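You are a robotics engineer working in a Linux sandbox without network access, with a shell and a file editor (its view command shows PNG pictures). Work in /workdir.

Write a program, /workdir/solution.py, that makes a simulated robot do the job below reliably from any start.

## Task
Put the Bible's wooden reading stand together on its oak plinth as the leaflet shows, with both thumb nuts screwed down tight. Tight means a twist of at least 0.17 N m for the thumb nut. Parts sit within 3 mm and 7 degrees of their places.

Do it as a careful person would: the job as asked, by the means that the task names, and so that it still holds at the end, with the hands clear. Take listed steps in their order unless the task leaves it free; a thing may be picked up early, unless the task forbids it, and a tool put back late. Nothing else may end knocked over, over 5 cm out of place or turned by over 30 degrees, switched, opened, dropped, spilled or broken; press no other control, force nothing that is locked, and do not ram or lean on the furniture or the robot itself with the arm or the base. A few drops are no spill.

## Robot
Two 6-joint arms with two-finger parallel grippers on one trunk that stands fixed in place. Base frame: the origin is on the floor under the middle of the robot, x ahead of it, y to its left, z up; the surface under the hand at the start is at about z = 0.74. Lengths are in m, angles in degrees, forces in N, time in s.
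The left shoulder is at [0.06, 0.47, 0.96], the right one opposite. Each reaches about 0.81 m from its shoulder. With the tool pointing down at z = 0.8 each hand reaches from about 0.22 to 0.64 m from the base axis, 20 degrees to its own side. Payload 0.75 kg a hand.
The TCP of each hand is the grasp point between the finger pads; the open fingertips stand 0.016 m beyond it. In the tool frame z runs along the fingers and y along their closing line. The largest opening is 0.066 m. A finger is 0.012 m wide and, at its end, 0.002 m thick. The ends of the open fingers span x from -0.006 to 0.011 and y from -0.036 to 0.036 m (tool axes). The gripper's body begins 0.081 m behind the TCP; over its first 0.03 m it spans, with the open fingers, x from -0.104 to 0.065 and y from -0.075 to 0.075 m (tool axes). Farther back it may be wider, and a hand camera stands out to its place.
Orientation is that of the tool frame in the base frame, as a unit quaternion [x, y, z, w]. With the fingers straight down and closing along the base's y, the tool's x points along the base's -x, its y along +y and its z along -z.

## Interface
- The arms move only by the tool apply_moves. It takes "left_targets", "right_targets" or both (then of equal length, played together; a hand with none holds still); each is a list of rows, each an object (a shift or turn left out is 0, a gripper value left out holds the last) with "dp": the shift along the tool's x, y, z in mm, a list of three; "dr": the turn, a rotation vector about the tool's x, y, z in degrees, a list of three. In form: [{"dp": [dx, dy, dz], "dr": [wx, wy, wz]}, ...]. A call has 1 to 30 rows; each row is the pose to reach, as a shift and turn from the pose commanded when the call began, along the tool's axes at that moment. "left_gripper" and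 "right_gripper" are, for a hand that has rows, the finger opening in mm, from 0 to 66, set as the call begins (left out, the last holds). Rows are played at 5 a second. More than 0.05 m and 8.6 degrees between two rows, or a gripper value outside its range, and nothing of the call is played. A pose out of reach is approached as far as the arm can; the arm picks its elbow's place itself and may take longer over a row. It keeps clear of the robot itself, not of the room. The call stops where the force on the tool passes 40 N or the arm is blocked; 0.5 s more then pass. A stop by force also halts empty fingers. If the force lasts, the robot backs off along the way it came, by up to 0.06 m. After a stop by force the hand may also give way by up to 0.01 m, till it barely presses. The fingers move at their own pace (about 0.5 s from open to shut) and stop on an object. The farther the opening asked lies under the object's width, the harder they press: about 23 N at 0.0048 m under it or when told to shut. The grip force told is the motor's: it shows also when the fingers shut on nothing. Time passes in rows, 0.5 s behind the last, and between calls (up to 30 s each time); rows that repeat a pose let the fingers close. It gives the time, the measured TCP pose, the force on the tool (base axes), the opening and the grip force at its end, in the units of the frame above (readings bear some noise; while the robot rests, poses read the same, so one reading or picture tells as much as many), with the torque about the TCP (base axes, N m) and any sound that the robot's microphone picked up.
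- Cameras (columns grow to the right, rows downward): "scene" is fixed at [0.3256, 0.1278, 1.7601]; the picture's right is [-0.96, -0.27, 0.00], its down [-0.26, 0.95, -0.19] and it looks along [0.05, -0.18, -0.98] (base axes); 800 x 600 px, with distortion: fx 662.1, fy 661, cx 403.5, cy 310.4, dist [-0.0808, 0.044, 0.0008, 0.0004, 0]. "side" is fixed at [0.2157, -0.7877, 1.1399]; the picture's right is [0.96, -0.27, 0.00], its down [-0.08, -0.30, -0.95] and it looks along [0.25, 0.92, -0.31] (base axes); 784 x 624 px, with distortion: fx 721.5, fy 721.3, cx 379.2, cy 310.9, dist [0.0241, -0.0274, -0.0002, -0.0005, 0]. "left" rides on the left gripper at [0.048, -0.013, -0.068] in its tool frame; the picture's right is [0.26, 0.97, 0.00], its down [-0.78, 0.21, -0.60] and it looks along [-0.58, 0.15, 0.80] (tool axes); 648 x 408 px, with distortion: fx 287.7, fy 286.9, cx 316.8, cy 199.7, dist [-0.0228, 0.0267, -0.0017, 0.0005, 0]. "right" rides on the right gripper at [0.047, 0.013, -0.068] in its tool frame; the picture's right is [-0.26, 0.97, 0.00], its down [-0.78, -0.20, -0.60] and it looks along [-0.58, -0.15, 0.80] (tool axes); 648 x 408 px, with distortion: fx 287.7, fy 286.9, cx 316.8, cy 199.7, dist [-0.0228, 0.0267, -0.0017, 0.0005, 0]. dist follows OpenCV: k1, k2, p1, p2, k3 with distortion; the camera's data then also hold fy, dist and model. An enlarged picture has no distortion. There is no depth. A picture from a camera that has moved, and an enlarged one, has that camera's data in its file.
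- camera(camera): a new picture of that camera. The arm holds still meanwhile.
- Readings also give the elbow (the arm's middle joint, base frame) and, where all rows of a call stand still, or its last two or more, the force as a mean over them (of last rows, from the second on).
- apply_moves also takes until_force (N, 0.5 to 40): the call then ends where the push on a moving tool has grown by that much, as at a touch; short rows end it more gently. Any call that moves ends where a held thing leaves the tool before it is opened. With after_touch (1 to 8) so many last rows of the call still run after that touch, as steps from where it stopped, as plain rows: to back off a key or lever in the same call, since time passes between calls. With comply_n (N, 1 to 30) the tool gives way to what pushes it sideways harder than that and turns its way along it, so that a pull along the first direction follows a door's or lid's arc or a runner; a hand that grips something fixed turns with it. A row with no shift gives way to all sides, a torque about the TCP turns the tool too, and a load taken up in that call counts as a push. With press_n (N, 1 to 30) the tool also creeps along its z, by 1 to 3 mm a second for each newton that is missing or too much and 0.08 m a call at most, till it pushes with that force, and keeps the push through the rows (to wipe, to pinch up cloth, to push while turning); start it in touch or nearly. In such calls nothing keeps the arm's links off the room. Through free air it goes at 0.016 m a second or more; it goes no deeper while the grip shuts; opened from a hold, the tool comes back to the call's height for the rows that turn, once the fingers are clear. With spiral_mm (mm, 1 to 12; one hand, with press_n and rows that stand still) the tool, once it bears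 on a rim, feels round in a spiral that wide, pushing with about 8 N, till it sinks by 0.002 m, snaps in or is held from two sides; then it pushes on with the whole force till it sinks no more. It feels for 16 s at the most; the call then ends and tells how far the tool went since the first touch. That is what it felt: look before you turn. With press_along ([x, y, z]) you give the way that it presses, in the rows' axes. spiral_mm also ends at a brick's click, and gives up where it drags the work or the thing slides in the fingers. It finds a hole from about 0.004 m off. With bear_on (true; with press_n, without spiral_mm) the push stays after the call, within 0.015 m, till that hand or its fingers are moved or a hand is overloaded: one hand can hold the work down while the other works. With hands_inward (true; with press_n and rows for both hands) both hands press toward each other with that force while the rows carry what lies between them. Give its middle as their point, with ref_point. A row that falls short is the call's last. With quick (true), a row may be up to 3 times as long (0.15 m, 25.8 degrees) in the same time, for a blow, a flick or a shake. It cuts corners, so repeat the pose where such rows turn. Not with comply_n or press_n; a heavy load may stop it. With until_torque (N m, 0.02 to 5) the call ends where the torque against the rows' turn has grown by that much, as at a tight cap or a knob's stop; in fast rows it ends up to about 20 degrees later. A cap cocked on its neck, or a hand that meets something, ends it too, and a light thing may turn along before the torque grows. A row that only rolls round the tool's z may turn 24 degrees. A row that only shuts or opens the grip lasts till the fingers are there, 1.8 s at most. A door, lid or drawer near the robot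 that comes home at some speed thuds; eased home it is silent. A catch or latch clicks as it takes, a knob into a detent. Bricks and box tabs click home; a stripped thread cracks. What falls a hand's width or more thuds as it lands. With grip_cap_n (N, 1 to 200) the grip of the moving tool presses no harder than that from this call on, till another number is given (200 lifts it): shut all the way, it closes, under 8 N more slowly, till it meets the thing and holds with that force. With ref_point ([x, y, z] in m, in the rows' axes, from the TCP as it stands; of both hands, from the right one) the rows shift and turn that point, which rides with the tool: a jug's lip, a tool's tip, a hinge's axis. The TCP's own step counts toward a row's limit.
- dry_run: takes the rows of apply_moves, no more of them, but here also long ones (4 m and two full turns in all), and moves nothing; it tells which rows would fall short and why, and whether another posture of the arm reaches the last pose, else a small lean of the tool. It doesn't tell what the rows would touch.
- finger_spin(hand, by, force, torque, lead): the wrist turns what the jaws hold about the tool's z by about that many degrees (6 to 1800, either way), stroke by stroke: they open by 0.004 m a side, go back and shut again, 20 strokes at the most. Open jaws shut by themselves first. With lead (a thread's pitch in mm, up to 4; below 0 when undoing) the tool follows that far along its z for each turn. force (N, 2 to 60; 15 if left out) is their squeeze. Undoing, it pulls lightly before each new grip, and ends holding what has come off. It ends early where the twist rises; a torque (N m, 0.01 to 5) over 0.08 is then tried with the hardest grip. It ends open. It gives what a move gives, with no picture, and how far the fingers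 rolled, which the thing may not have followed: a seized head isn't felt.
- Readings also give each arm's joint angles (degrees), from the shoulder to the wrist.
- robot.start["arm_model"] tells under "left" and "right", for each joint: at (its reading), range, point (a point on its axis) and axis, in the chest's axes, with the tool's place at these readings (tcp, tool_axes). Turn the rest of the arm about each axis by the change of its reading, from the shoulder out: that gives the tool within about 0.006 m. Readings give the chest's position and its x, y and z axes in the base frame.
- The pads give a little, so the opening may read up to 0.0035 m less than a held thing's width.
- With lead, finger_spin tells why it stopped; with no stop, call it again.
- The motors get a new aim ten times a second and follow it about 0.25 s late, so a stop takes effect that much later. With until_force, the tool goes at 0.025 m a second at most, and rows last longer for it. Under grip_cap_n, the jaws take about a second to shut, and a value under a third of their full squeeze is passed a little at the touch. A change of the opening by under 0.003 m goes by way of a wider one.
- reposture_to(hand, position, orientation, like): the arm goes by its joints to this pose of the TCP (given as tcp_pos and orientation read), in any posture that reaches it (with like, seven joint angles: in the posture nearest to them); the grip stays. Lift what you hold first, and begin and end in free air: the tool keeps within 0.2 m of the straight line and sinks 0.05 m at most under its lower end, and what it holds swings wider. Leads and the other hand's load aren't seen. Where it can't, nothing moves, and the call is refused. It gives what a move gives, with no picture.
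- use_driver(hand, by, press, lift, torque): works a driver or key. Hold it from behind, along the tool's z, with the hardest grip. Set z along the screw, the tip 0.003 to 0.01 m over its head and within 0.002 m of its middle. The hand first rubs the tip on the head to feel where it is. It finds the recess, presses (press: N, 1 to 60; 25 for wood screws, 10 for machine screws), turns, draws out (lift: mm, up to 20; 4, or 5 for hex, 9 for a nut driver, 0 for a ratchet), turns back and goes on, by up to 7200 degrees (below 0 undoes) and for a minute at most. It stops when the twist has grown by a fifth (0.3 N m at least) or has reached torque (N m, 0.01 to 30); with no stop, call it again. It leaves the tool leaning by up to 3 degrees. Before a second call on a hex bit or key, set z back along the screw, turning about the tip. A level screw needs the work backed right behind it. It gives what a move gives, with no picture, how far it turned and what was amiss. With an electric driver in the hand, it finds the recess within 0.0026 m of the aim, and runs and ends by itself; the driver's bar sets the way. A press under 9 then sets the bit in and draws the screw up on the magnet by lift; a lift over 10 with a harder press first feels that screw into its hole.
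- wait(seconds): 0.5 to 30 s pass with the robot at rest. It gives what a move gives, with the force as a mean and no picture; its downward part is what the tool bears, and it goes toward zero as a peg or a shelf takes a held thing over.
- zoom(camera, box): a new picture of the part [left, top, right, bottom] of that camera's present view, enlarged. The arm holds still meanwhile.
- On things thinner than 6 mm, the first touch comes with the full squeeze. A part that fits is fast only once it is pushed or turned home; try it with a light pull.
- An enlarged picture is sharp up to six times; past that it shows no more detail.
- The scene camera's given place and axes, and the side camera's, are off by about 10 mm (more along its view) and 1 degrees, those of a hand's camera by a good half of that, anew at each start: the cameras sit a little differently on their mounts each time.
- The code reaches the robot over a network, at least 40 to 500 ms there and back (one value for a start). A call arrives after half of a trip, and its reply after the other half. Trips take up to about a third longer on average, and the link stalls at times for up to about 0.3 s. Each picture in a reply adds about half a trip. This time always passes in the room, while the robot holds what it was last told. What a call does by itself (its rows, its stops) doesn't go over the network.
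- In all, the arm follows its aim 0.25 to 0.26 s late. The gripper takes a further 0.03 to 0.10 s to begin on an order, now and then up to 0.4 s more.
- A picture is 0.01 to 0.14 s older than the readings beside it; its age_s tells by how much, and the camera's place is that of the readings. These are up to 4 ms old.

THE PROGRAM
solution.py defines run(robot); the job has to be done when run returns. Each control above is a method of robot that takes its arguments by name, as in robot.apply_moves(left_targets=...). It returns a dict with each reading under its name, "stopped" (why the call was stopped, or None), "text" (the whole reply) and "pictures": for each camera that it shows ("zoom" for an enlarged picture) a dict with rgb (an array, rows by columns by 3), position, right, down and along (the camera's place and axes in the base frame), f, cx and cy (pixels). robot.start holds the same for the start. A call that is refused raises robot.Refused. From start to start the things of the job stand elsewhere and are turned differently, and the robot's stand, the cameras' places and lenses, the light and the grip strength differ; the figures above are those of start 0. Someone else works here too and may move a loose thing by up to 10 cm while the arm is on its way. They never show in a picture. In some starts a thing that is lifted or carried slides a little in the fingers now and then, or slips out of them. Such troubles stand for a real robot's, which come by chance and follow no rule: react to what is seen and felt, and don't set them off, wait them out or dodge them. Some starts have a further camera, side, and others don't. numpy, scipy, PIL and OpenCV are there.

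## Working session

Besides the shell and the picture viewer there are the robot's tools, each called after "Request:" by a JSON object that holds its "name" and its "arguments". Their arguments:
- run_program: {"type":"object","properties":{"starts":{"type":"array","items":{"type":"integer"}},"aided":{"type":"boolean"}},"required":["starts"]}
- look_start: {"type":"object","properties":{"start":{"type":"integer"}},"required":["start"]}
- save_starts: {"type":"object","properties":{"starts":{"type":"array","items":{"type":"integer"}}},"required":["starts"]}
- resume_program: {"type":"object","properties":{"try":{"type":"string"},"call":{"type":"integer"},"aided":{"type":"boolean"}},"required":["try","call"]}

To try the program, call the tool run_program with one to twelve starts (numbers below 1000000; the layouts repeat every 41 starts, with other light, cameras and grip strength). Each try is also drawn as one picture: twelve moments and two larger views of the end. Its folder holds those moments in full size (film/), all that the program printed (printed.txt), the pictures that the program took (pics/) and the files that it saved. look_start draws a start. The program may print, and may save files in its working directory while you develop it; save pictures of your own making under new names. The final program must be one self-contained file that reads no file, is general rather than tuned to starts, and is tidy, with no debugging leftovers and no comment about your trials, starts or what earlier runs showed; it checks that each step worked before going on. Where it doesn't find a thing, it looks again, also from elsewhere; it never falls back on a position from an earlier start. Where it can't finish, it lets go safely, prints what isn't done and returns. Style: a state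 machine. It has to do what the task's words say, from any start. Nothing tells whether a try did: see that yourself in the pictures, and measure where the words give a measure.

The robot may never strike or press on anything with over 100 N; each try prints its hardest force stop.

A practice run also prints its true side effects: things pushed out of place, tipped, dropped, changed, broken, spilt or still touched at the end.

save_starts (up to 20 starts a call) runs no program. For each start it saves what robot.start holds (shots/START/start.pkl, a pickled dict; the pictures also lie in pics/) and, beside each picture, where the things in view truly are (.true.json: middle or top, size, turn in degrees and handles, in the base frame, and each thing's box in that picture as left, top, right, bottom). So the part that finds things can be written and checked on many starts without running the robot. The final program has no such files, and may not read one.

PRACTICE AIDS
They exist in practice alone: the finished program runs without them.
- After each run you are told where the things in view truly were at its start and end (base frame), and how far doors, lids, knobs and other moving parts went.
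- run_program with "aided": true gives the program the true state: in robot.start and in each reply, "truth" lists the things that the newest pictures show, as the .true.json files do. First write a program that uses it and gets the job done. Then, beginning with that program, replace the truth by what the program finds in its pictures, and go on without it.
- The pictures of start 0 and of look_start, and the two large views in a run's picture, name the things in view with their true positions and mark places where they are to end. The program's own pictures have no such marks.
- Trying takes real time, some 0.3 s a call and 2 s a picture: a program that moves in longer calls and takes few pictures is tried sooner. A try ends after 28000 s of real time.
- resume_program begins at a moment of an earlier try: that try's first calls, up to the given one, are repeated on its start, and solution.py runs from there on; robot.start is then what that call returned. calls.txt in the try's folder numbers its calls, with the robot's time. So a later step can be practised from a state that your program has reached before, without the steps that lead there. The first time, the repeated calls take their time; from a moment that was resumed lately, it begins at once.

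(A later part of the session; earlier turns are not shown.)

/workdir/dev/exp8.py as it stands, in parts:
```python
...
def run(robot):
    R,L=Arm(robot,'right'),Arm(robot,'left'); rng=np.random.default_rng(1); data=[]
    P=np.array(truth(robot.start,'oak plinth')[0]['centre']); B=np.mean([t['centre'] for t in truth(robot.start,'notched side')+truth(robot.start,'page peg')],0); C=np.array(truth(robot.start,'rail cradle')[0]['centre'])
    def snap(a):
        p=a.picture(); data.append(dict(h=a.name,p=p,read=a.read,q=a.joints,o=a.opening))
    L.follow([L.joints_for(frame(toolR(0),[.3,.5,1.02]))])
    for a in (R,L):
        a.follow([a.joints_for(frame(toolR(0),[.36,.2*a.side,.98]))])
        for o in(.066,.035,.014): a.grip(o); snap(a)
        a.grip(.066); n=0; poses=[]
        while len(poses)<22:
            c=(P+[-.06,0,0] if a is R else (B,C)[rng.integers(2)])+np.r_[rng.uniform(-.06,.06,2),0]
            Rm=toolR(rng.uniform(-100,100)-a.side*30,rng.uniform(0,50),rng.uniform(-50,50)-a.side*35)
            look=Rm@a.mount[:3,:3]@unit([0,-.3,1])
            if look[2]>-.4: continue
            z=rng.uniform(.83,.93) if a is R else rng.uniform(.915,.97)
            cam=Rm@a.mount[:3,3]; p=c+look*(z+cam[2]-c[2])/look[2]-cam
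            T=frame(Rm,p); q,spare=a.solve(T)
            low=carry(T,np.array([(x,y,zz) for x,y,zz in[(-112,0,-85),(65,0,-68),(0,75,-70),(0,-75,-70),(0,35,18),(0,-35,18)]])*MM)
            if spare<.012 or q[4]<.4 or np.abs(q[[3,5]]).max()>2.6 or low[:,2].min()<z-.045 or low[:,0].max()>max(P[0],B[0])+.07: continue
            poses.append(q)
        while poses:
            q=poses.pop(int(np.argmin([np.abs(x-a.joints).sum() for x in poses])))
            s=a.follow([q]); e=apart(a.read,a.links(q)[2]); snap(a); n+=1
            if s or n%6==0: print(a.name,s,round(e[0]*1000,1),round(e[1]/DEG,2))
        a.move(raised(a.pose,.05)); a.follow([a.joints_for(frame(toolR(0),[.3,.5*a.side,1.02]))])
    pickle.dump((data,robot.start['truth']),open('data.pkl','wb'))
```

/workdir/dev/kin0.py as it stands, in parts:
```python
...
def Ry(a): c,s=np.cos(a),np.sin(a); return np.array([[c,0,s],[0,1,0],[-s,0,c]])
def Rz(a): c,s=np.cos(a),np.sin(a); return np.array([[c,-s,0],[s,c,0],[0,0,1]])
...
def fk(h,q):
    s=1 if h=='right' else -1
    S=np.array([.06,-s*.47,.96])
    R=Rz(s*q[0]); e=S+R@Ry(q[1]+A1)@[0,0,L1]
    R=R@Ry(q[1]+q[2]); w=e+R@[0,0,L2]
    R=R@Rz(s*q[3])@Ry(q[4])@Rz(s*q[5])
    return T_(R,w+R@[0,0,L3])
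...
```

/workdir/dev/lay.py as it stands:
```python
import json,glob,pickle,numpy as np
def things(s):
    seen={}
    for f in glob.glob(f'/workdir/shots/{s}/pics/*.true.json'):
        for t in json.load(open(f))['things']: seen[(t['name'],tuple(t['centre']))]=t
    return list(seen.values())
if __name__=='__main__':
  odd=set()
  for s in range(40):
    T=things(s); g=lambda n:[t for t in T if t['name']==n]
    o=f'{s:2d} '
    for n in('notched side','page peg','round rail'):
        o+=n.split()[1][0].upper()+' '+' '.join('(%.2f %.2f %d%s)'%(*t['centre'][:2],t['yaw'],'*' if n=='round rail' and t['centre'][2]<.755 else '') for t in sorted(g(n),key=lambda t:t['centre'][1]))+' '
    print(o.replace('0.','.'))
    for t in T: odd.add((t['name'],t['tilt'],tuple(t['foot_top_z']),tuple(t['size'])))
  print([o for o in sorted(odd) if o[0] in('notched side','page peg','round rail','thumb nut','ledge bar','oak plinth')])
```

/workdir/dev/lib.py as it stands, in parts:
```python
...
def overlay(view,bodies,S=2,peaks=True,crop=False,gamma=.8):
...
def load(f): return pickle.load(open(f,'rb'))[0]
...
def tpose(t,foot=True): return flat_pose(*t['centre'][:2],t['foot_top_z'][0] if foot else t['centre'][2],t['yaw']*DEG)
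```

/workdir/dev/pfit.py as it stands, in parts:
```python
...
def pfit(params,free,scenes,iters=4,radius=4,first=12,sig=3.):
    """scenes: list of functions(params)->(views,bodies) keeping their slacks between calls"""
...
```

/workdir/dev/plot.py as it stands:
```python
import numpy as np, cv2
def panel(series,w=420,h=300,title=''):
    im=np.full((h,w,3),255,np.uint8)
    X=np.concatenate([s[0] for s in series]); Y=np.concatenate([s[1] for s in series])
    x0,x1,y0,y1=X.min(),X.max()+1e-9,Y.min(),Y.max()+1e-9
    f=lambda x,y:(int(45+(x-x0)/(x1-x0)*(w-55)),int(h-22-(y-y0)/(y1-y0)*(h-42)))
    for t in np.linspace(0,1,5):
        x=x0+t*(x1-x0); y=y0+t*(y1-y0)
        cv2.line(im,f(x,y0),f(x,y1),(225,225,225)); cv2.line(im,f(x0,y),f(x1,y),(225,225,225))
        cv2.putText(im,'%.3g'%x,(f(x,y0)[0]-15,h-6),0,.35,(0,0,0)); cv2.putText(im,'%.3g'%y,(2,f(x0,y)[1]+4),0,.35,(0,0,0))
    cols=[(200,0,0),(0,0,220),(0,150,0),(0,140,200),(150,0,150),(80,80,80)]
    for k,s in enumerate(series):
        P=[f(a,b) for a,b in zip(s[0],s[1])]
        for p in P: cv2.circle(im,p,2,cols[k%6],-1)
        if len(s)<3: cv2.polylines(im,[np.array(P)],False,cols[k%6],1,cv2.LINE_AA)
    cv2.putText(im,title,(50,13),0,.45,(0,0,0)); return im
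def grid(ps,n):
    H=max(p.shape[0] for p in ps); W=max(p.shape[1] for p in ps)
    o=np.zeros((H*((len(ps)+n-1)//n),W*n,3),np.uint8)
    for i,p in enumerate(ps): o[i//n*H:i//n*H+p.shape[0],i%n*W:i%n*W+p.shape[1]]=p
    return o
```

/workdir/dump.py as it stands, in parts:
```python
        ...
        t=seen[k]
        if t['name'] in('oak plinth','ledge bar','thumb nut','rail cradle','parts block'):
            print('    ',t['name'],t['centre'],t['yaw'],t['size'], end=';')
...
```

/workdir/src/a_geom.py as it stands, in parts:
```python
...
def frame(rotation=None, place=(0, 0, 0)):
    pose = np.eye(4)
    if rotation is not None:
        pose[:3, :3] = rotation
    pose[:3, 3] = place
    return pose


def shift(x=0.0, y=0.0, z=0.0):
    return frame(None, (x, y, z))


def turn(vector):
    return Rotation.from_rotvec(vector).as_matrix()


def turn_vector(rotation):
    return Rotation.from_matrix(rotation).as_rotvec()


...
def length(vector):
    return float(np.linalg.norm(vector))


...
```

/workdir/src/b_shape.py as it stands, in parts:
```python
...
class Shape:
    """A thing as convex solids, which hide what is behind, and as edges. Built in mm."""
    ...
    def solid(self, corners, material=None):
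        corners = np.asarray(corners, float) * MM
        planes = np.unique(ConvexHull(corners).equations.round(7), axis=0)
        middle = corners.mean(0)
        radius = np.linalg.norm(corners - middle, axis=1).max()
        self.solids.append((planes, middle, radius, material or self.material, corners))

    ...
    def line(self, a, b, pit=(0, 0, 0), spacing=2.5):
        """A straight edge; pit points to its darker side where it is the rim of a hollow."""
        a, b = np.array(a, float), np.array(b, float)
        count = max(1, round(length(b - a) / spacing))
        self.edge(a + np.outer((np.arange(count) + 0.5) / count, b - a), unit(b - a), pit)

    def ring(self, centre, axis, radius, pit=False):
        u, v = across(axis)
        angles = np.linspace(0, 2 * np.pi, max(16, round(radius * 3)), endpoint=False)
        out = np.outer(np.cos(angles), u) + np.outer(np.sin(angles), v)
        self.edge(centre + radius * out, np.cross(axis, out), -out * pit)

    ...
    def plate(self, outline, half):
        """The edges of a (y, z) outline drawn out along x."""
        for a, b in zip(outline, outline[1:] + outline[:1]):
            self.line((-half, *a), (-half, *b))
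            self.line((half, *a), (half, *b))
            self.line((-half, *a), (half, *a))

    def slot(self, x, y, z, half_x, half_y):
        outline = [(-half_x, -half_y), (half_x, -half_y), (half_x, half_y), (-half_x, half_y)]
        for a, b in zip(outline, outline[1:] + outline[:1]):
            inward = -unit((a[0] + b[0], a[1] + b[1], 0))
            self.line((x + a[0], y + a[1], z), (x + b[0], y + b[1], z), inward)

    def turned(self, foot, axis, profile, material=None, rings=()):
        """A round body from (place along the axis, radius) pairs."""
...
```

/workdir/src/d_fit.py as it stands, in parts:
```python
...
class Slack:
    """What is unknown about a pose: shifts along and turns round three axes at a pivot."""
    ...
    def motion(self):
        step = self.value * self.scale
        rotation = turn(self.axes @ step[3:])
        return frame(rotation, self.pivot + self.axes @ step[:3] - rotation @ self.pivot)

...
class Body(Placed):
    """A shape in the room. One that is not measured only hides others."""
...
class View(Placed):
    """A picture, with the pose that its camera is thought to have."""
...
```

```bash
cd /workdir; cat > src/c_parts.py <<'E'


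STUDS = [(-102, -58), (102, -58)]
SLOTS = [(-85, 20), (85, 20)]
NOTCHES = [(-29, 42.5), (5, 76.5), (39, 110.5)]


def plinth_shape():
    shape = Shape(OAK)
    shape.box((-120, -80, 0), (120, 80, 18))
    for x, y in SLOTS:
        shape.slot(x, y, 18, 7.5, 41.5)
    for x, y in STUDS:
        shape.turned(np.array([x, y, 0]), EZ, [(18, 3), (42, 3), (44, 1.8)], BRASS, rings=(44,))
    return shape


def ledge_shape():
    shape = Shape(WALNUT)
    shape.box((-120, -19, 0), (120, 19, 14))
    for x in (-102, -42, 42, 102):
        shape.ring(np.array([x, 0, 14]), EZ, 4.5, pit=True)
    return shape


PLINTH, LEDGE = plinth_shape(), ledge_shape()


def finger_shape(opening):
    """Both fingers in the tool frame, at an opening in m."""
    shape = Shape(BLACK)
    for sign in (1, -1):
        def at(x, y, z):
            return x, sign * (y + opening / MM / 2), z
        tip = [at(x, y, 17.7) for x in (7.7, -2.1) for y in (0, 1.6)]
        root = [at(x, y, -22.3) for x in (15.7, -16.3) for y in (3.8, 19.1)]
        shape.solid(tip + root)
        shape.solid([at(x, y, z) for x, z in ((15.7, -22.3), (-16.3, -22.3), (19, -33), (-24, -45))
                     for y in (3.8, 19 - 0.25 * (z + 22))])
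        shape.solid([at(x, y, z) for x, z in ((19, -33), (27, -42), (31, -54), (28, -80), (-36, -80), (-24, -45))
                     for y in (5, 25)])
        for a, b in ((tip[0], tip[2]), (tip[0], tip[1]), (tip[1], root[1]), (tip[2], root[2])):
            shape.line(a, b, spacing=1.5 if b in tip else 3)
    return shape


def nominal_mount(side):
    """The hand camera's pose in the tool frame; side is 1 for the left hand, -1 for the right."""
    axes = np.array([(0.2559 * side, 0.9667, 0), (-0.7757, 0.2053 * side, -0.5967), (-0.5769, 0.1529 * side, 0.8025)])
    return frame(turn(turn_vector(axes.T)), (0.0475, -0.0127 * side, -0.0675))
E
cat > dev/shapes.py <<'E'
from pfit import *
D0=dict(sx=85,sy=20,shx=7.5,shy=41.5,tx=102,ty=-58,tr=3,th=42,tt=1.8, lh=42,lo=102,lr=4.5,lro=4.5,
 nR=12.5,nz=4,nh=7.5,nr=3.2, r1=76,r2=78,rn=5,r3=92,r4=94,r5=104,re=6,
 ny=-29,nf=42.5,nw=5.5,fz=7,cy=3.5,cz=2,bz=20.5,by=2.5,bz2=5,f0=34,hy=51,
 p1=30,p2=34,pn=4,p3=45,p4=49,p5=53,pt=3.5, cb=6,ci=50,cn=9,cf=12, bs1=65,bs2=5,bp=-60,bq=28)
def ln(s,a,b,n,pit=(0,0,0)): s.line(a,b,pit,spacing=length(np.subtract(a,b))/n+1e-9)
def plinth(p):
    s=Shape(OAK); s.box((-120,-80,0),(120,80,18))
    for g in(-1,1):
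        s.slot(g*p['sx'],p['sy'],18,p['shx'],p['shy']); s.turned(np.array([g*p['tx'],p['ty'],0]),EZ,[(18,p['tr']),(p['th'],p['tr']),(44,p['tt'])],BRASS,rings=(44,))
    return s
def ledge(p):
    s=Shape(WALNUT); s.box((-120,-19,0),(120,19,14))
    for g in(-1,1): s.ring(np.array([g*p['lh'],0,14]),EZ,p['lr'],True); s.ring(np.array([g*p['lo'],0,14]),EZ,p['lro'],True)
    return s
def nut(p):
    s=Shape(BRASS); O=np.zeros(3); s.turned(O,EZ,[(0,p['nh']),(p['nz'],p['nh']),(p['nz'],p['nR']),(15,p['nR'])],rings=(0,p['nz'],15)); s.ring(15*EZ,EZ,p['nr'],True); return s
def rail(p):
    s=Shape(WALNUT); h=[(p['r1'],8),(p['r2'],p['rn']),(p['r3'],p['rn']),(p['r4'],8),(p['r5'],8),(106,p['re'])]
    pr=[(-a,b) for a,b in h[::-1]]+h; s.turned(np.zeros(3),EX,pr,rings=[g*x for g in(1,-1) for x in(p['r1'],p['r4'],106)]); return s
def side(p):
    s=Shape(OAK); out=[(-40,0),(-40,12),(-55,12),(-55,p['f0'])]; tooth=out[2:]
    for k in range(3):
        y,z=p['ny']+34*k,p['nf']+34*k; w=p['nw']
        front=[(y-w-p['cy'],z+p['fz']+p['cz']),(y-w,z+p['fz'])]; back=[(y+w,z+p['bz']),(y+w+p['by'],z+p['bz']+p['bz2'])]
        out+=front+[(y-w,z),(y+w,z)]+back
        s.solid([(x,a,b) for x in(-6,6) for a,b in tooth+front+[(y-w,12)]]); s.solid([(x,a,b) for x in(-6,6) for a in(y-w-1,55) for b in(12,z)])
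        tooth=[(y+w,12)]+back
    top=[(p['hy'],140),(55,140),(55,12)]; s.solid([(x,a,b) for x in(-6,6) for a,b in tooth+top]); s.solid([(x,a,b) for x in(-6,6) for a in(-40,40) for b in(0,13)])
    s.plate(out+top+[(40,12),(40,0)],6); return s
def peg(p):
    s=Shape(BRASS); s.turned(np.zeros(3),EZ,[(0,3),(2,4),(12,4),(12,6.5),(p['p1'],6.5),(p['p2'],p['pn']),(p['p3'],p['pn']),(p['p4'],6.5),(p['p5'],6.5),(58,p['pt'])],rings=(12,58)); return s
def block(p):
    s=Shape(WHITE); s.box((-95,-55,0),(95,55,18)); return s
def cradle(p):
    s=Shape(WHITE); s.box((-60,-72,0),(60,72,p['cb']))
    for g in(-1,1):
        x=sorted((g*p['ci'],g*60)); s.solid([(a,b,c) for a in x for b in(-72,72) for c in(0,p['cf'])])
        ys=[-72]+[c+d*p['cn'] for c in(-48,0,48) for d in(-1,1)]+[72]
        for a,b in zip(ys[::2],ys[1::2]): s.box((x[0],a,p['cb']),(x[1],b,21))
    return s
MAKE={'oak plinth':plinth,'ledge bar':ledge,'thumb nut':nut,'round rail':rail,'notched side':side,'page peg':peg,'parts block':block,'rail cradle':cradle}
E
cd dev; cat > t6.py <<'E'
from shapes import *
from lay import things
import functools
FLAT=np.array([1,1,0]),np.array([0,0,1])
class Set:
  def __init__(s,run,start):
    s.data,_=pickle.load(open(f'/workdir/runs/{run}/data.pkl','rb')); s.mount={}
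    for h,sd in(('left',1),('right',-1)):
        M=nominal_mount(sd); sl=Slack(M[:3,3],5,.5)
        S=[(View(d['p'],M,[sl]),[Body(finger_shape(d['o']),np.eye(4))]) for d in s.data if d['h']==h][:3]
        fit(S,70); s.mount[h]=S[0][0].pose; print(h,'mount',sl.value*sl.scale/np.r_[[MM]*3,[DEG]*3],[round(b[0].support,2) for v,b in S])
    s.things=[(t['name'],tpose(t,t['name']!='round rail')) for t in things(start) if t['name'] in MAKE]
    s.sl=[Slack(T[:3,3],FLAT[0]*.6,FLAT[1]*.5) for n,T in s.things]
    s.data=[d for d in s.data if d['o']>.06]; s.hs=[Slack(d['read'][:3,3],6,4) for d in s.data]
    s.views=[View(d['p'],d['read']@s.mount[d['h']],[k]) for d,k in zip(s.data,s.hs)]
  def sights(s,p,idx,free=True):
    sh=shapes(tuple(p.items()))
    B=[Body(sh[n],T,[k] if free else []) for (n,T),k in zip(s.things,s.sl)]
    return [(s.views[i],B+[Body(F66,s.data[i]['read'],[s.hs[i]],measured=False,margin=MM)]) for i in idx]
F66=finger_shape(.066)
@functools.lru_cache(100)
def shapes(p): return {n:f(dict(p)) for n,f in MAKE.items()}
if __name__=='__main__':
  print(pickle.load(open('/workdir/runs/012_start0/data.pkl','rb'))[0][5]['p']['position']*1000)
  out=[]
  for run,st in(('012_start0',0),('012_start8',8)):
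    S=Set(run,st); prev={}
    for i,d in enumerate(S.data):
        S.hs[i].value=prev.get(d['h'],np.zeros(6)).copy(); x=S.sights(D0,[i],False); fit(x,50); b=x[0][1][:-1]
        sup=sum(k.seen*k.support for k in b)/sum(k.seen for k in b)
        if sup>.5: prev[d['h']]=S.hs[i].value
        print(d['h'][0],(d['q']/DEG).round(),(S.hs[i].value*S.hs[i].scale/np.r_[[MM]*3,[DEG]*3]).round(1),round(sup,2))
    out.append(S)
  pickle.dump([[k.value for k in S.hs] for S in out],open('/tmp/hs.pkl','wb'))
  cv2.imwrite('/tmp/m.png',grid([overlay(*out[0].sights(D0,[i],False)[0],S=1.2) for i in(3,15,26,30,35,41)],2))
E
time python3 t6.py
```

```text
[ 367.6 -122.2  976.9]
left mount [-5.708  6.603 16.265  0.16   0.766 -0.397] [0.96, 0.95, 0.96]
right mount [ 5.515 -0.37   1.216 -0.565 -0.304 -0.203] [0.95, 1.0, 0.91]
r [42. 10. 93. -0. 78. 42.] [-3.7  2.7  5.   4.4  4.2 -4.1] 0.84
r [50. 22. 89. -0. 67. 28.] [-3.6 -2.2  3.4  4.   4.2 -5. ] 0.83
r [50. 18. 94. -8. 54. 19.] [-2.6 -5.5  0.9  4.3  4.3 -5.1] 0.84
r [ 49.  29.  76. -11.  67.  14.] [-3.6 -5.7 -0.4  4.6  4.3 -4.3] 0.83
r [39. 36. 72.  0. 72. 29.] [-1.7 -1.   3.8  4.7  3.5 -5.1] 0.9
r [39. 39. 65.  0. 75. -1.] [-1.4 -3.   3.8  5.2  3.8 -4.2] 0.78
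r [39. 36. 63.  0. 80. -9.] [-1.5 -2.2  4.3  5.2  4.  -3.7] 0.82
r [ 41.  41.  69.   5.  59. -23.] [ 2.5 -5.6  4.9  5.1  4.2 -4.6] 0.74
r [ 48.  27.  90.  -8.  45. -23.] [ 0.8 -8.4  1.3  4.3  4.3 -5.5] 0.76
r [ 40.  33.  85.  -1.  45. -51.] [ 2.7 -8.4  3.4  4.9  4.  -5.4] 0.74
r [ 35.  31.  84.  -2.  57. -59.] [-0.5 -5.3  2.9  5.4  3.4 -5.4] 0.75
r [ 43.   5. 110.  -3.  51. -36.] [-2.8 -4.1  1.7  4.9  3.9 -5.2] 0.79
r [ 37.   5. 118.  -0.  30. -61.] [ 1.5 -8.9  2.8  4.9  3.4 -6.1] 0.72
r [ 35.  17. 108.  10.  36.  23.] [ 2.1 -5.7  4.8  4.5  2.8 -6.6] 0.91
r [ 53.  14. 107. -13.  47.  74.] [-1.5 -5.9  1.   3.4  4.4 -6. ] 0.84
r [ 61.  29.  88. -24.  54.  83.] [-1.9 -9.4 -3.   2.7  4.8 -5.7] 0.8
r [ 51.  31.  92. -25.  42. 122.] [ -0.1 -12.4  -2.2   4.    3.9  -6.1] 0.83
r [ 75.  19. 106. -51.  57. 116.] [ -0.6 -17.2  -8.2   1.7   4.7  -6.4] 0.84
r [ 80.   8. 120. -49.  54.  44.] [ -1.8 -17.9  -6.8   1.3   4.8  -6.3] 0.79
r [ 79.  16. 122. -65.  54.  34.] [  0.7 -23.6  -7.4   1.3   4.   -7.1] 0.76
r [ 83.  -5. 134. -58.  43. 148.] [  1.1 -16.7  -6.1   0.9   4.8  -6.8] 0.85
r [40. 39. 62. -2. 76. 59.] [-2.6 -4.6  2.5  5.5  3.6 -3.7] 0.89
r [ 21.   7. 132.  61.  29. -90.] [ 11.9 -10.6   8.2   4.9   1.8  -7.3] 0.74
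l [42. 10. 93.  0. 77. 42.] [-0.5 -7.   1.5  0.9 -3.6 -3.2] 0.81
l [54. 15. 95. -5. 64. 28.] [-2.7 -9.4  2.7  0.  -3.5 -3.8] 0.79
l [30. 16. 89.  6. 63. 59.] [-4.  -4.5  1.5  1.5 -4.3 -3.2] 0.84
l [33. 18. 92. -2. 61. 70.] [-3.2 -6.7  1.9  1.5 -4.1 -3.8] 0.84
l [ 20.  10. 102.  15.  57.  34.] [-3.6 -3.3  0.9  2.4 -4.  -3.1] 0.84
l [ 21.   7. 106.  22.  40.  39.] [-6.9 -3.4  1.2  2.5 -4.5 -2.7] 0.83
l [ 38.  -2. 121.  -2.  33.  20.] [-5.9 -9.1  4.3  1.3 -4.2 -3.8] 0.8
l [ 32. -29. 146.  31.  46.  13.] [-2.6 -1.9  2.   1.8 -4.1 -2.7] 0.82
l [ 21. -19. 146.  43.  36.  -6.] [-4.4 -0.5  0.6  2.9 -3.6 -3. ] 0.77
l [ 26. -36. 152.  19.  34. -45.] [-2.3 -2.7  5.   2.3 -4.  -3. ] 0.74
l [ 35. -30. 150.  21.  35. -91.] [-1.6 -4.   4.4  1.5 -3.9 -3.2] 0.75
l [ -1. -24. 149.  62.  45. -74.] [-9.5  1.8 -3.5  4.5 -2.3 -2.1] 0.74
l [-10.  13. 108.  46.  67. -70.] [-7.4  1.6 -6.   4.2 -2.1 -2.5] 0.7
l [ 40.   4. 103.   6.  64. -82.] [-0.2 -5.8  1.9  0.9 -3.7 -3.2] 0.8
l [ 36.  22.  83.  -1.  65. -60.] [-1.9 -5.7  2.6  1.2 -3.7 -3.4] 0.79
l [ 25.  30.  74.  -0.  75. -42.] [-1.4 -3.8  1.7  1.8 -3.4 -3.4] 0.79
l [31. 27. 74.  4. 74. -5.] [-3.2 -4.8  1.2  1.5 -4.2 -3. ] 0.78
l [ 26.  26.  76.  -2.  69. -96.] [-0.3 -5.2  2.8  1.9 -3.2 -3.3] 0.79
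l [ 34.   0. 124. -13.  25. -68.] [ -4.5 -10.4   6.2   1.4  -3.2  -4.5] 0.76
l [ 58.  -4. 122. -17.  58. -61.] [ -1.1 -10.8   5.   -0.2  -2.7  -4.5] 0.79
l [ 76. -17. 137. -24.  44.  65.] [ -8.3 -14.    7.2  -0.9  -2.7  -4.5] 0.77
l [ 66. -21. 144. -54.  43.  94.] [-10.4 -17.5   5.4   0.6  -2.3  -4.9] 0.79
l [ 98.  12. 115. -42.  73. 122.] [-12.6 -17.7   3.5  -0.9  -0.9  -4.9] 0.69
left mount [ 1.06   4.358 -1.797 -0.53  -0.05  -0.123] [0.93, 0.95, 0.93]
right mount [ 1.684  1.53   2.246 -0.237  0.23  -0.371] [0.95, 0.96, 0.99]
r [42. 10. 93. -0. 77. 42.] [ 2.4  0.2  2.4 -2.1 -1.2  3.3] 0.86
r [42. 25. 84.  0. 69. 21.] [ 1.2 -0.1  1.7 -1.9 -1.3  3.6] 0.77
r [ 42.  31.  72. -10.  67.   7.] [ 0.8  1.5  2.  -2.4 -1.4  3.2] 0.82
r [33. 41. 63. -0. 75. 24.] [-0.4  3.   1.  -2.7 -1.2  2.7] 0.82
r [33. 45. 55.  1. 79. -6.] [-0.1  1.4  0.8 -2.3 -1.3  3. ] 0.82
r [ 33.  42.  53.   1.  84. -15.] [ 1.6  0.2  1.1 -2.1 -0.9  3.1] 0.85
r [ 35.  45.  60.   6.  63. -29.] [ 0.3  0.3 -0.1 -2.  -1.2  3.6] 0.71
r [ 34.  37.  78.   2.  49. -60.] [-0.4  1.2 -0.  -2.2 -1.3  3.8] 0.72
r [ 29.  36.  75.  -1.  61. -66.] [ 0.4  0.1  0.1 -2.  -1.   3.6] 0.76
r [ 40.  30.  86.  -4.  46. -33.] [-0.2  1.6  0.9 -2.2 -1.5  3.8] 0.75
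r [ 34.   8. 106.  -0.  51. -45.] [ 1.2 -0.4  1.3 -2.2 -1.2  3.7] 0.78
r [ 28.   9. 112.   6.  33. -74.] [-1.2  1.4 -0.2 -2.4 -1.3  3.8] 0.75
r [ 13.  13. 124.  56.  35. -91.] [-3.6  0.8 -1.8 -1.8 -1.1  4.4] 0.69
r [ 11. -18. 146.  51.  27. -85.] [-2.3  0.5  0.2 -2.7 -1.   4.1] 0.72
r [  -3.   12.  126.   60.   50. -147.] [-4.6  1.1 -2.9 -1.8 -0.9  4.2] 0.7
r [ 28.  21. 101.  14.  39.  13.] [-3.   1.5 -1.1 -2.2 -1.7  3.7] 0.72
r [ 44.  16. 104. -10.  46.  63.] [ 1.   1.2  2.6 -2.1 -1.2  4.1] 0.7
r [ 53.  29.  88. -23.  51.  75.] [ 0.7  3.7  3.9 -2.3 -1.4  3.8] 0.67
r [ 43.  33.  88. -22.  41. 112.] [-0.4  3.   1.8 -2.4 -1.5  3.9] 0.76
r [ 67.  17. 108. -53.  51. 112.] [ 0.5  6.9  6.  -2.4 -1.5  3.5] 0.72
r [ 71.   5. 123. -52.  47.  40.] [-0.1  6.   6.1 -2.1 -1.6  3.7] 0.78
r [ 70.  13. 126. -70.  47.  32.] [-1.4  7.5  6.8 -2.4 -1.2  3.8] 0.77
r [34. 44. 51. -2. 81. 53.] [-0.8  0.7  0.3 -2.3 -1.6  2.8] 0.92
l [42. 10. 93. -0. 77. 42.] [-1.2 -2.1  3.5 -0.7  1.5 -0.3] 0.83
l [47. 24. 83. -4. 68. 20.] [-1.5  0.8  1.3 -0.7  1.3 -0.2] 0.81
l [27. 24. 82. 13. 63. 43.] [-0.8  0.2  2.5 -1.1  0.4 -0.2] 0.75
l [29. 21. 86. 15. 44. 52.] [ 1.4  0.5  2.1 -0.4  0.7  0.1] 0.77
l [ 43.  13. 101.  -6.  38.  26.] [ 0.2  2.9  0.5 -0.4  0.9  0.1] 0.76
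l [33. 36. 61.  5. 64. 30.] [ 0.2  0.8  1.9 -0.8  1.  -0.4] 0.79
l [35. 33. 62.  5. 73. 65.] [-1.4 -0.2  1.2 -0.8  0.7 -0.6] 0.79
l [37. 34. 65. -2. 72. 74.] [-1.1  0.4  0.4 -0.8  1.  -0.4] 0.78
l [ 69.  22.  83. -20.  73. 112.] [-2.3  0.3 -0.6  0.5  1.7 -0. ] 0.86
l [ 61.  10. 101. -13.  60. 131.] [-0.6  1.9  2.  -0.2  1.9 -0.2] 0.85
l [ 87.  11. 116. -46.  67. 115.] [-1.9  4.6 -1.5  1.4  1.4  0.8] 0.74
l [ 64.  -4. 128. -55.  41.  93.] [-2.   3.7 -0.8  0.8  1.   1. ] 0.77
l [ 23. -15. 135.  35.  48.   2.] [ 0.6  0.3  5.  -1.3  0.2  0.3] 0.78
l [ 15.  -6. 134.  45.  39. -13.] [ 1.2  1.4  4.8 -1.  -0.1  0.5] 0.77
l [  24.  -17.  139.   29.   35. -107.] [ 0.4  1.2  4.  -1.   0.3  0.4] 0.7
l [ 34.  15.  89.   7.  68. -87.] [-0.1  0.3  2.6 -1.3  1.  -0.3] 0.71
l [ 40.  15. 104. -15.  31. -61.] [ 0.5  4.3  0.9 -0.4  0.9  0.3] 0.67
l [ 39.  42.  51.  -1.  79. -56.] [-0.8  1.7  1.4 -1.1  1.1 -0.6] 0.74
l [ 31.  47.  40.  -2.  85. -92.] [ 0.5  1.4  1.6 -1.3  1.1 -1. ] 0.68
l [ 30.  51.  35.  -1.  92. -37.] [-0.4  1.5  1.8 -1.4  1.1 -0.9] 0.78
l [35. 49. 36.  3. 90.  0.] [-0.1  0.7  2.  -1.   1.2 -1. ] 0.77
l [ 40.  40.  58. -16.  70. -24.] [-1.2  2.3  0.2 -0.7  1.3 -0.4] 0.77
l [  1.  19.  97.  47.  63. -60.] [ 2.4  3.3  4.4 -1.7 -0.9  0.3] 0.65
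real	0m35.943s
user	0m31.581s
sys	0m1.052s
```

View /tmp/m.png

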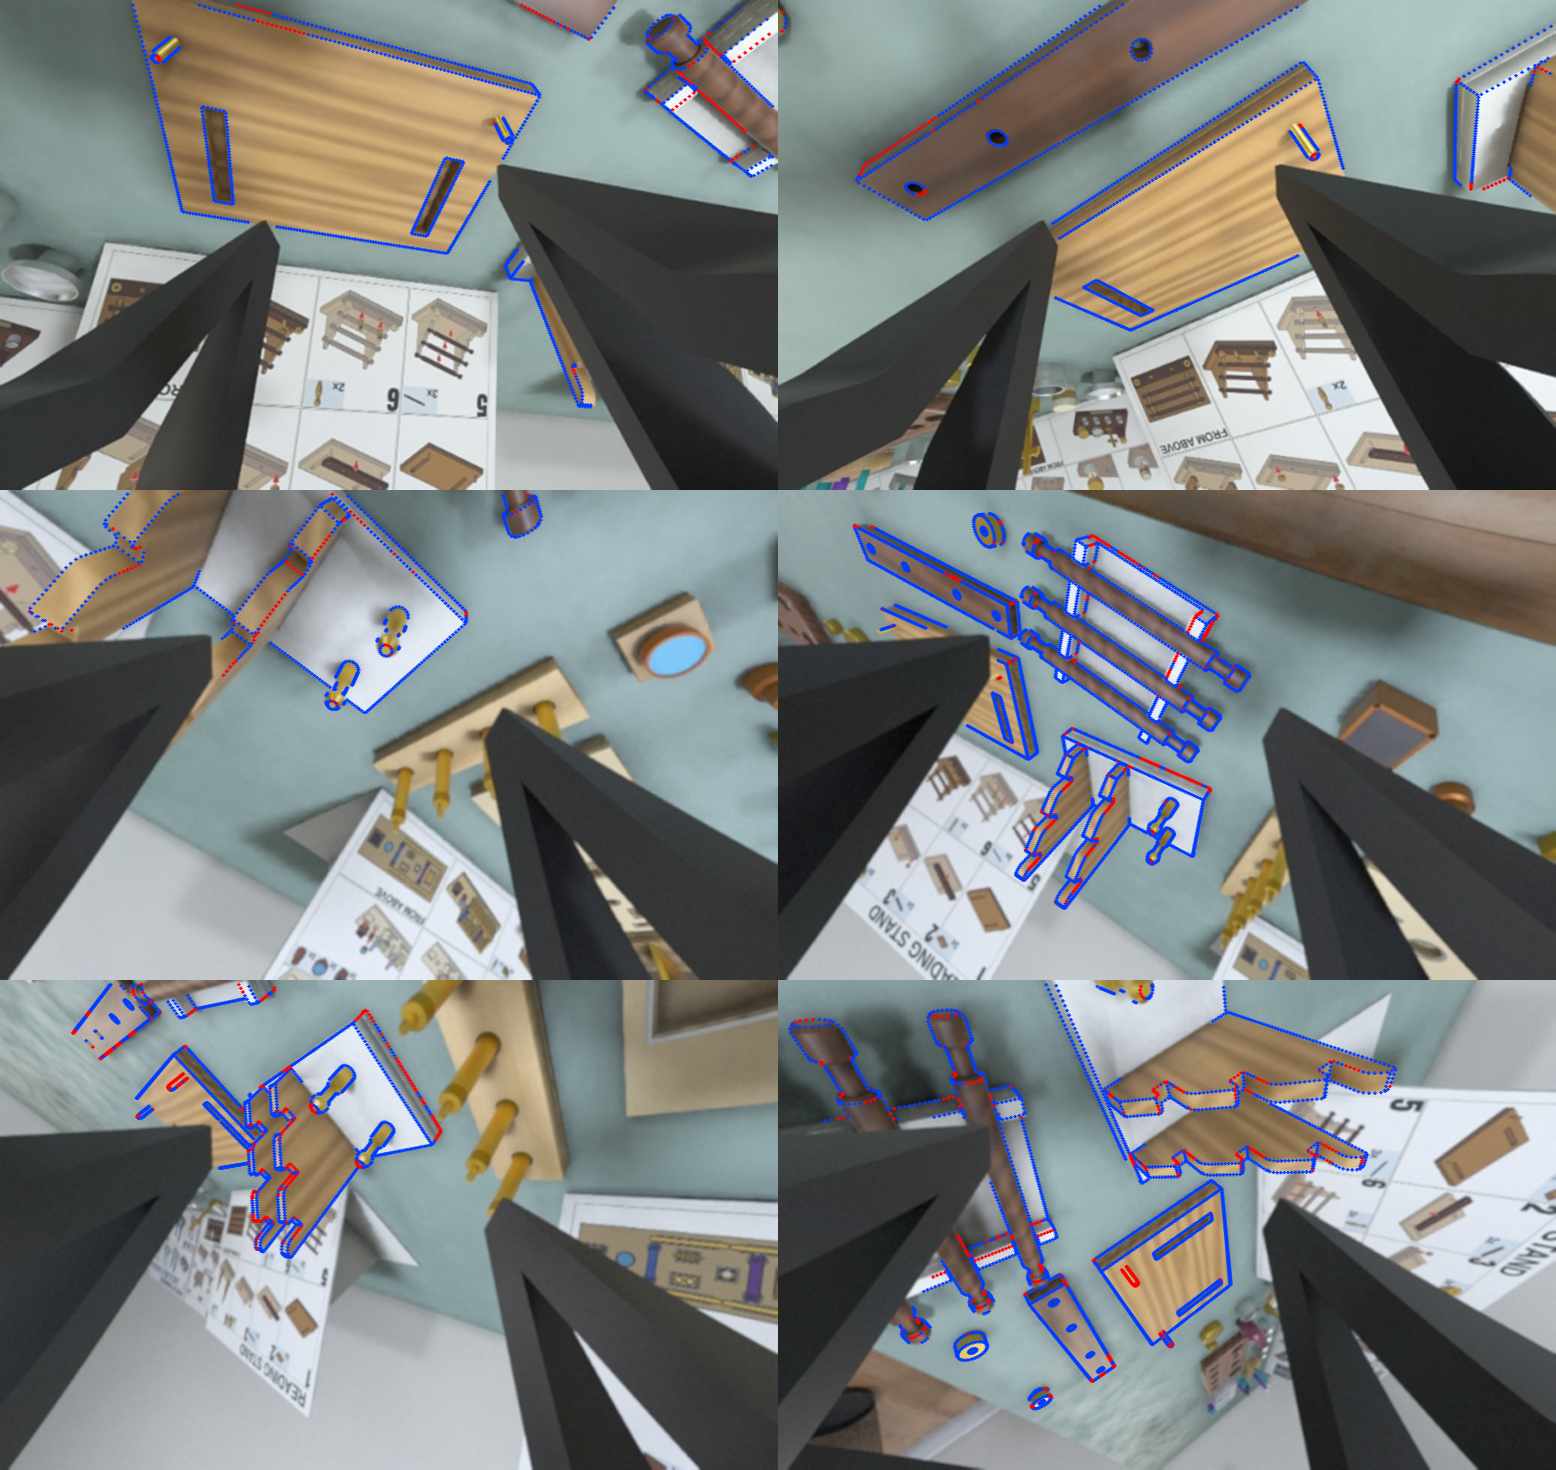

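```bash
cd /workdir/dev; cat > t7.py <<'E'
from t6 import *
import time
sets=[Set('012_start0',0),Set('012_start8',8)]
for S,hs in zip(sets,pickle.load(open('/tmp/hs.pkl','rb'))):
    for k,v in zip(S.hs,hs): k.value=v
    n=len(S.data)
    fit(S.sights(D0,range(n)),8)
    print([(n[:7],(k.value*k.scale)[[0,1,5]].round(4)) for (n,T),k in zip(S.things,S.sl)][:4])
    S.things=[(n,k.motion()@T) for (n,T),k in zip(S.things,S.sl)]; S.sl=[Slack(T[:3,3],FLAT[0]*.3,FLAT[1]*.2) for n,T in S.things]
pickle.dump([[(d['h'],d['q'],d['read'],k.motion()@d['read'],k.spread*k.scale) for d,k in zip(S.data,S.hs)] for S in sets],open('/tmp/kin.pkl','wb'))
free='sx sy shx shy tx ty tr lh lo lr lro nR nz nh nr r1 r2 rn r3 r4 r5 re ny nf nw fz cy cz bz by bz2 f0 hy p1 p2 pn p3 p4 p5 pt cb ci cn'.split()
sc=[lambda p,S=S,i=i:S.sights(p,range(i,len(S.data),8)) for S in sets for i in range(0,8,2)]
p=pfit(D0,free,sc,iters=3,first=8,sig=2); pickle.dump(p,open('/tmp/p.pkl','wb'))
E
time python3 t7.py 2>&1 | tail -8
```

```text
left mount [-5.708  6.603 16.265  0.16   0.766 -0.397] [0.96, 0.95, 0.96]
right mount [ 5.515 -0.37   1.216 -0.565 -0.304 -0.203] [0.95, 1.0, 0.91]
left mount [ 1.06   4.358 -1.797 -0.53  -0.05  -0.123] [0.93, 0.95, 0.93]
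right mount [ 1.684  1.53   2.246 -0.237  0.23  -0.371] [0.95, 0.96, 0.99]
[('oak pli', array([-0.   , -0.001,  0.004])), ('notched', array([ 0.001,  0.   , -0.002])), ('page pe', array([0.001, 0.001, 0.   ])), ('notched', array([ 0.001,  0.001, -0.002]))]
[('oak pli', array([ 0.001, -0.   ,  0.005])), ('notched', array([0.001, 0.   , 0.002])), ('page pe', array([0., 0., 0.])), ('notched', array([ 0.001, -0.001,  0.001]))]
{'sx': '85.36+-0.03', 'sy': '19.63+-0.07', 'shx': '6.97+-0.03', 'shy': '40.70+-0.07', 'tx': '102.24+-0.04', 'ty': '-57.89+-0.04', 'tr': '2.57+-0.02', 'lh': '42.06+-0.08', 'lo': '102.20+-0.08', 'lr': '4.27+-0.05', 'lro': '3.69+-0.05', 'nR': '12.12+-0.04', 'nz': '4.18+-0.13', 'nh': '7.50+-2.00', 'nr': '2.90+-0.09', 'r1': '77.14+-0.06', 'r2': '79.31+-0.18', 'rn': '5.08+-0.02', 'r3': '91.74+-0.30', 'r4': '93.70+-0.06', 'r5': '103.44+-0.23', 're': '6.74+-0.05', 'ny': '-29.05+-0.05', 'nf': '42.30+-0.07', 'nw': '5.89+-0.04', 'fz': '7.34+-0.13', 'cy': '1.90+-0.09', 'cz': '1.75+-0.13', 'bz': '18.32+-0.27', 'by': '1.30+-0.11', 'bz2': '6.13+-0.27', 'f0': '33.49+-0.13', 'hy': '54.59+-0.13', 'p1': '27.30+-0.47', 'p2': '34.24+-0.50', 'pn': '4.01+-0.06', 'p3': '44.33+-0.43', 'p4': '51.48+-0.40', 'p5': '51.81+-0.30', 'pt': '3.27+-0.06', 'cb': '4.44+-0.10', 'ci': '48.36+-0.05', 'cn': '8.94+-0.03'}
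rms 0.53 support 0.81
real	1m42.838s
user	1m59.700s
sys	0m2.785s
```

```bash
cd /workdir/dev; cat > t8.py <<'E'
from lib import *
from scipy.optimize import least_squares
import kin0
K=pickle.load(open('/tmp/kin.pkl','rb'))
def err(A,B): return np.r_[(A-B)[:3,3]*1000,turn_vector(A[:3,:3]@B[:3,:3].T)/DEG]
def M(x): return frame(turn(x[3:6]*DEG),x[:3]*MM)
models={
 'const':(6,lambda x,h,q,R:frame(turn(x[3:]*DEG)@R[:3,:3],R[:3,3]+x[:3]*MM)),
 'const+lever':(7,lambda x,h,q,R:frame(turn(x[3:6]*DEG)@R[:3,:3],R[:3,3]+x[:3]*MM+x[6]*.01*np.cross(x[3:6]*DEG,R[:3,2]-[0,0,-1]))),
 'joints':(6,lambda x,h,q,R:kin0.fk(h,q+x*DEG)),
 'joints+shift':(9,lambda x,h,q,R:M(np.r_[x[6:],0,0,0])@kin0.fk(h,q+x[:6]*DEG)),
 'joints+base':(12,lambda x,h,q,R:shift(.4,0,.8)@M(x[6:])@shift(-.4,0,-.8)@kin0.fk(h,q+x[:6]*DEG)),
 'joints+base+tool':(18,lambda x,h,q,R:shift(.4,0,.8)@M(x[6:12])@shift(-.4,0,-.8)@kin0.fk(h,q+x[:6]*DEG)@M(x[12:])),
}
def chain(h,q,x):
    s=1 if h=='right' else -1; Ry,Rz=kin0.Ry,kin0.Rz
    R=Rz(s*q[0]); e=np.array([.06,-s*.47,.96])+R@Ry(q[1]+kin0.A1)@[0,0,kin0.L1]; R=R@Ry(q[1]+q[2]); w=e+R@[0,0,.3]
    return R,w
def forearm(x,h,q,R):
    F,w=chain(h,q,x); E=turn(F@x[3:6]*DEG); return frame(E@R[:3,:3],w+F@x[:3]*MM+E@(R[:3,3]-w))
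def waist(x,h,q,R):
    F,w=chain(h,q,x); F=kin0.Rz((1 if h=='right' else -1)*q[0]); E=turn(F@x[3:6]*DEG); return frame(E@R[:3,:3],w+F@x[:3]*MM+E@(R[:3,3]-w))
models['forearm']=(6,forearm); models['waistframe']=(6,waist)
for S in K:
  for h in('right','left'):
    D=[d for d in S if d[0]==h]; print(h,'spread',(np.median([d[4] for d in D],0)/np.r_[[MM]*3,[DEG]*3]).round(2))
    for n,(k,f) in models.items():
        F=lambda x:np.array([err(f(x,h,d[1],d[2]),d[3]) for d in D])
        r=least_squares(lambda x:np.r_[(F(x)*[1,1,1,3,3,3]).ravel(),x*.02],np.zeros(k))
        print(' ',n.ljust(17),np.sqrt((F(r.x)**2).mean(0)).round(2),r.x.round(1))
E
python3 t8.py
```

```text
right spread [0.33 0.29 0.2  0.05 0.06 0.06]
  const             [3.26 6.09 4.47 1.36 0.66 0.97] [-0.4 -9.2  1.1  4.1  4.  -5.4]
  const+lever       [1.98 1.08 1.34 1.36 0.66 0.97] [-3.8 -2.6  3.4  4.1  4.  -5.4 21.7]
  joints            [1.27 0.77 1.27 0.33 0.31 0.15] [-2.6 -1.1  1.2  6.5 -0.2  0.1]
  joints+shift      [0.55 0.5  0.56 0.23 0.24 0.1 ] [-2.  -0.2 -0.1  6.5  0.1  0.6 -0.2 -7.4  1.2]
  joints+base       [0.52 0.49 0.47 0.14 0.18 0.1 ] [-2.4  0.9  0.   6.4 -0.2  0.6 -1.9 -3.1 12.   0.8 -0.6  0.3]
  joints+base+tool  [0.43 0.32 0.46 0.08 0.11 0.06] [-2.4  0.5  0.1  6.4 -0.   0.3 -1.6 -2.8  7.9  0.5 -0.3  0.4  0.6 -0.  -1.  -0.1 -0.3  0.3]
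  forearm           [4.44 2.47 1.21 0.45 0.36 0.37] [  0.5 -19.4  -6.4   2.   -0.3   7.6]
  waistframe        [2.74 1.56 1.24 0.43 0.57 1.01] [ -6.5 -19.    2.9   5.7  -0.4  -5.6]
left spread [0.32 0.3  0.28 0.05 0.06 0.06]
  const             [3.73 5.13 2.99 1.3  0.79 0.77] [-4.  -5.5  3.1  1.5 -3.3 -3.5]
  const+lever       [3.37 4.62 2.46 1.3  0.79 0.77] [-1.5 -3.2  2.1  1.5 -3.3 -3.5 13.2]
  joints            [2.86 3.3  2.35 0.3  0.37 0.27] [ 1.9 -0.9  0.8 -3.2 -2.1 -0.6]
  joints+shift      [1.02 0.57 0.48 0.15 0.2  0.11] [  0.9   0.4  -0.4  -3.   -2.2  -1.7 -10.9  -1.5   2.5]
  joints+base       [1.02 0.57 0.5  0.11 0.19 0.1 ] [ 1.8  0.1 -0.5 -3.  -2.2 -1.7 -3.9  4.8 -1.1  0.2  0.3  0.9]
  joints+base+tool  [0.52 0.36 0.3  0.08 0.13 0.08] [ 1.8 -0.1 -0.5 -3.  -2.  -0.8 -3.3  3.9 -4.7  0.4  0.4  0.9  1.2  0.2 -2.3  0.  -0.2  0.8]
  forearm           [3.04 5.42 1.56 0.79 0.62 0.79] [ -0.  -11.9  -4.5   1.8  -2.    4.1]
  waistframe        [3.25 4.74 1.46 0.61 0.68 0.75] [ -4.4 -11.7   1.7   3.   -2.1  -3.6]
right spread [0.34 0.32 0.23 0.05 0.06 0.07]
  const             [1.93 2.03 2.15 0.23 0.27 0.32] [-0.4  1.4  1.6 -2.2 -1.2  3.6]
  const+lever       [0.88 1.36 1.15 0.23 0.27 0.32] [ 1.  -1.1  1.6 -2.3 -1.3  3.6 13. ]
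  joints            [0.92 1.12 0.68 0.23 0.29 0.13] [ 0.8 -0.  -0.2 -2.3  0.2 -2. ]
  joints+shift      [0.83 0.95 0.57 0.19 0.2  0.15] [ 0.8  0.3  0.  -2.4 -0.1 -1.9  0.5  0.   3.9]
  joints+base       [0.83 0.95 0.56 0.19 0.2  0.15] [ 0.8  0.1  0.  -2.4 -0.1 -1.9 -0.1  0.   2.3 -0.1  0.1  0. ]
  joints+base+tool  [0.59 0.68 0.51 0.17 0.15 0.12] [ 0.7 -0.1  0.1 -2.4  0.1 -1.   1.   1.5 -2.5 -0.2  0.4 -0.   1.  -0.2 -2.9 -0.  -0.2 -1. ]
  forearm           [1.41 3.42 1.   0.7  0.58 0.72] [-1.5  5.9  0.3 -1.7  0.3 -3.4]
  waistframe        [1.11 1.94 0.78 0.47 0.52 0.39] [ 1.2  5.9  1.4 -2.4  0.3  3.4]
left spread [0.38 0.31 0.26 0.06 0.1  0.07]
  const             [1.25 1.63 1.64 0.67 0.58 0.52] [-0.8  1.7  2.3 -0.7  0.8 -0.1]
  const+lever       [1.24 1.24 0.55 0.67 0.59 0.55] [-1.4  1.1  2.6 -0.7  0.8  0.1 43.7]
  joints            [1.11 1.18 0.99 0.25 0.13 0.12] [-0.6 -0.3  0.1  1.7  0.4 -1.4]
  joints+shift      [0.78 0.86 0.52 0.21 0.13 0.13] [-0.7  0.3  0.2  1.7 -0.2 -1.4 -1.4  0.5  5.1]
  joints+base       [0.78 0.84 0.54 0.19 0.13 0.13] [-0.6  0.5  0.2  1.8 -0.2 -1.4 -0.4  0.6  7.3 -0.1 -0.2  0. ]
  joints+base+tool  [0.53 0.58 0.44 0.15 0.12 0.09] [-0.7  0.3  0.1  1.8 -0.  -0.7  0.1 -0.   4.  -0.  -0.1 -0.1  1.   0.  -2.  -0.1 -0.1  0.7]
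  forearm           [1.69 1.49 0.66 0.44 0.38 0.27] [-1.8  4.7 -1.4  0.4  0.2 -1.3]
  waistframe        [1.61 1.55 0.63 0.43 0.39 0.55] [-0.8  4.5  2.4 -1.3  0.2  0.1]
```

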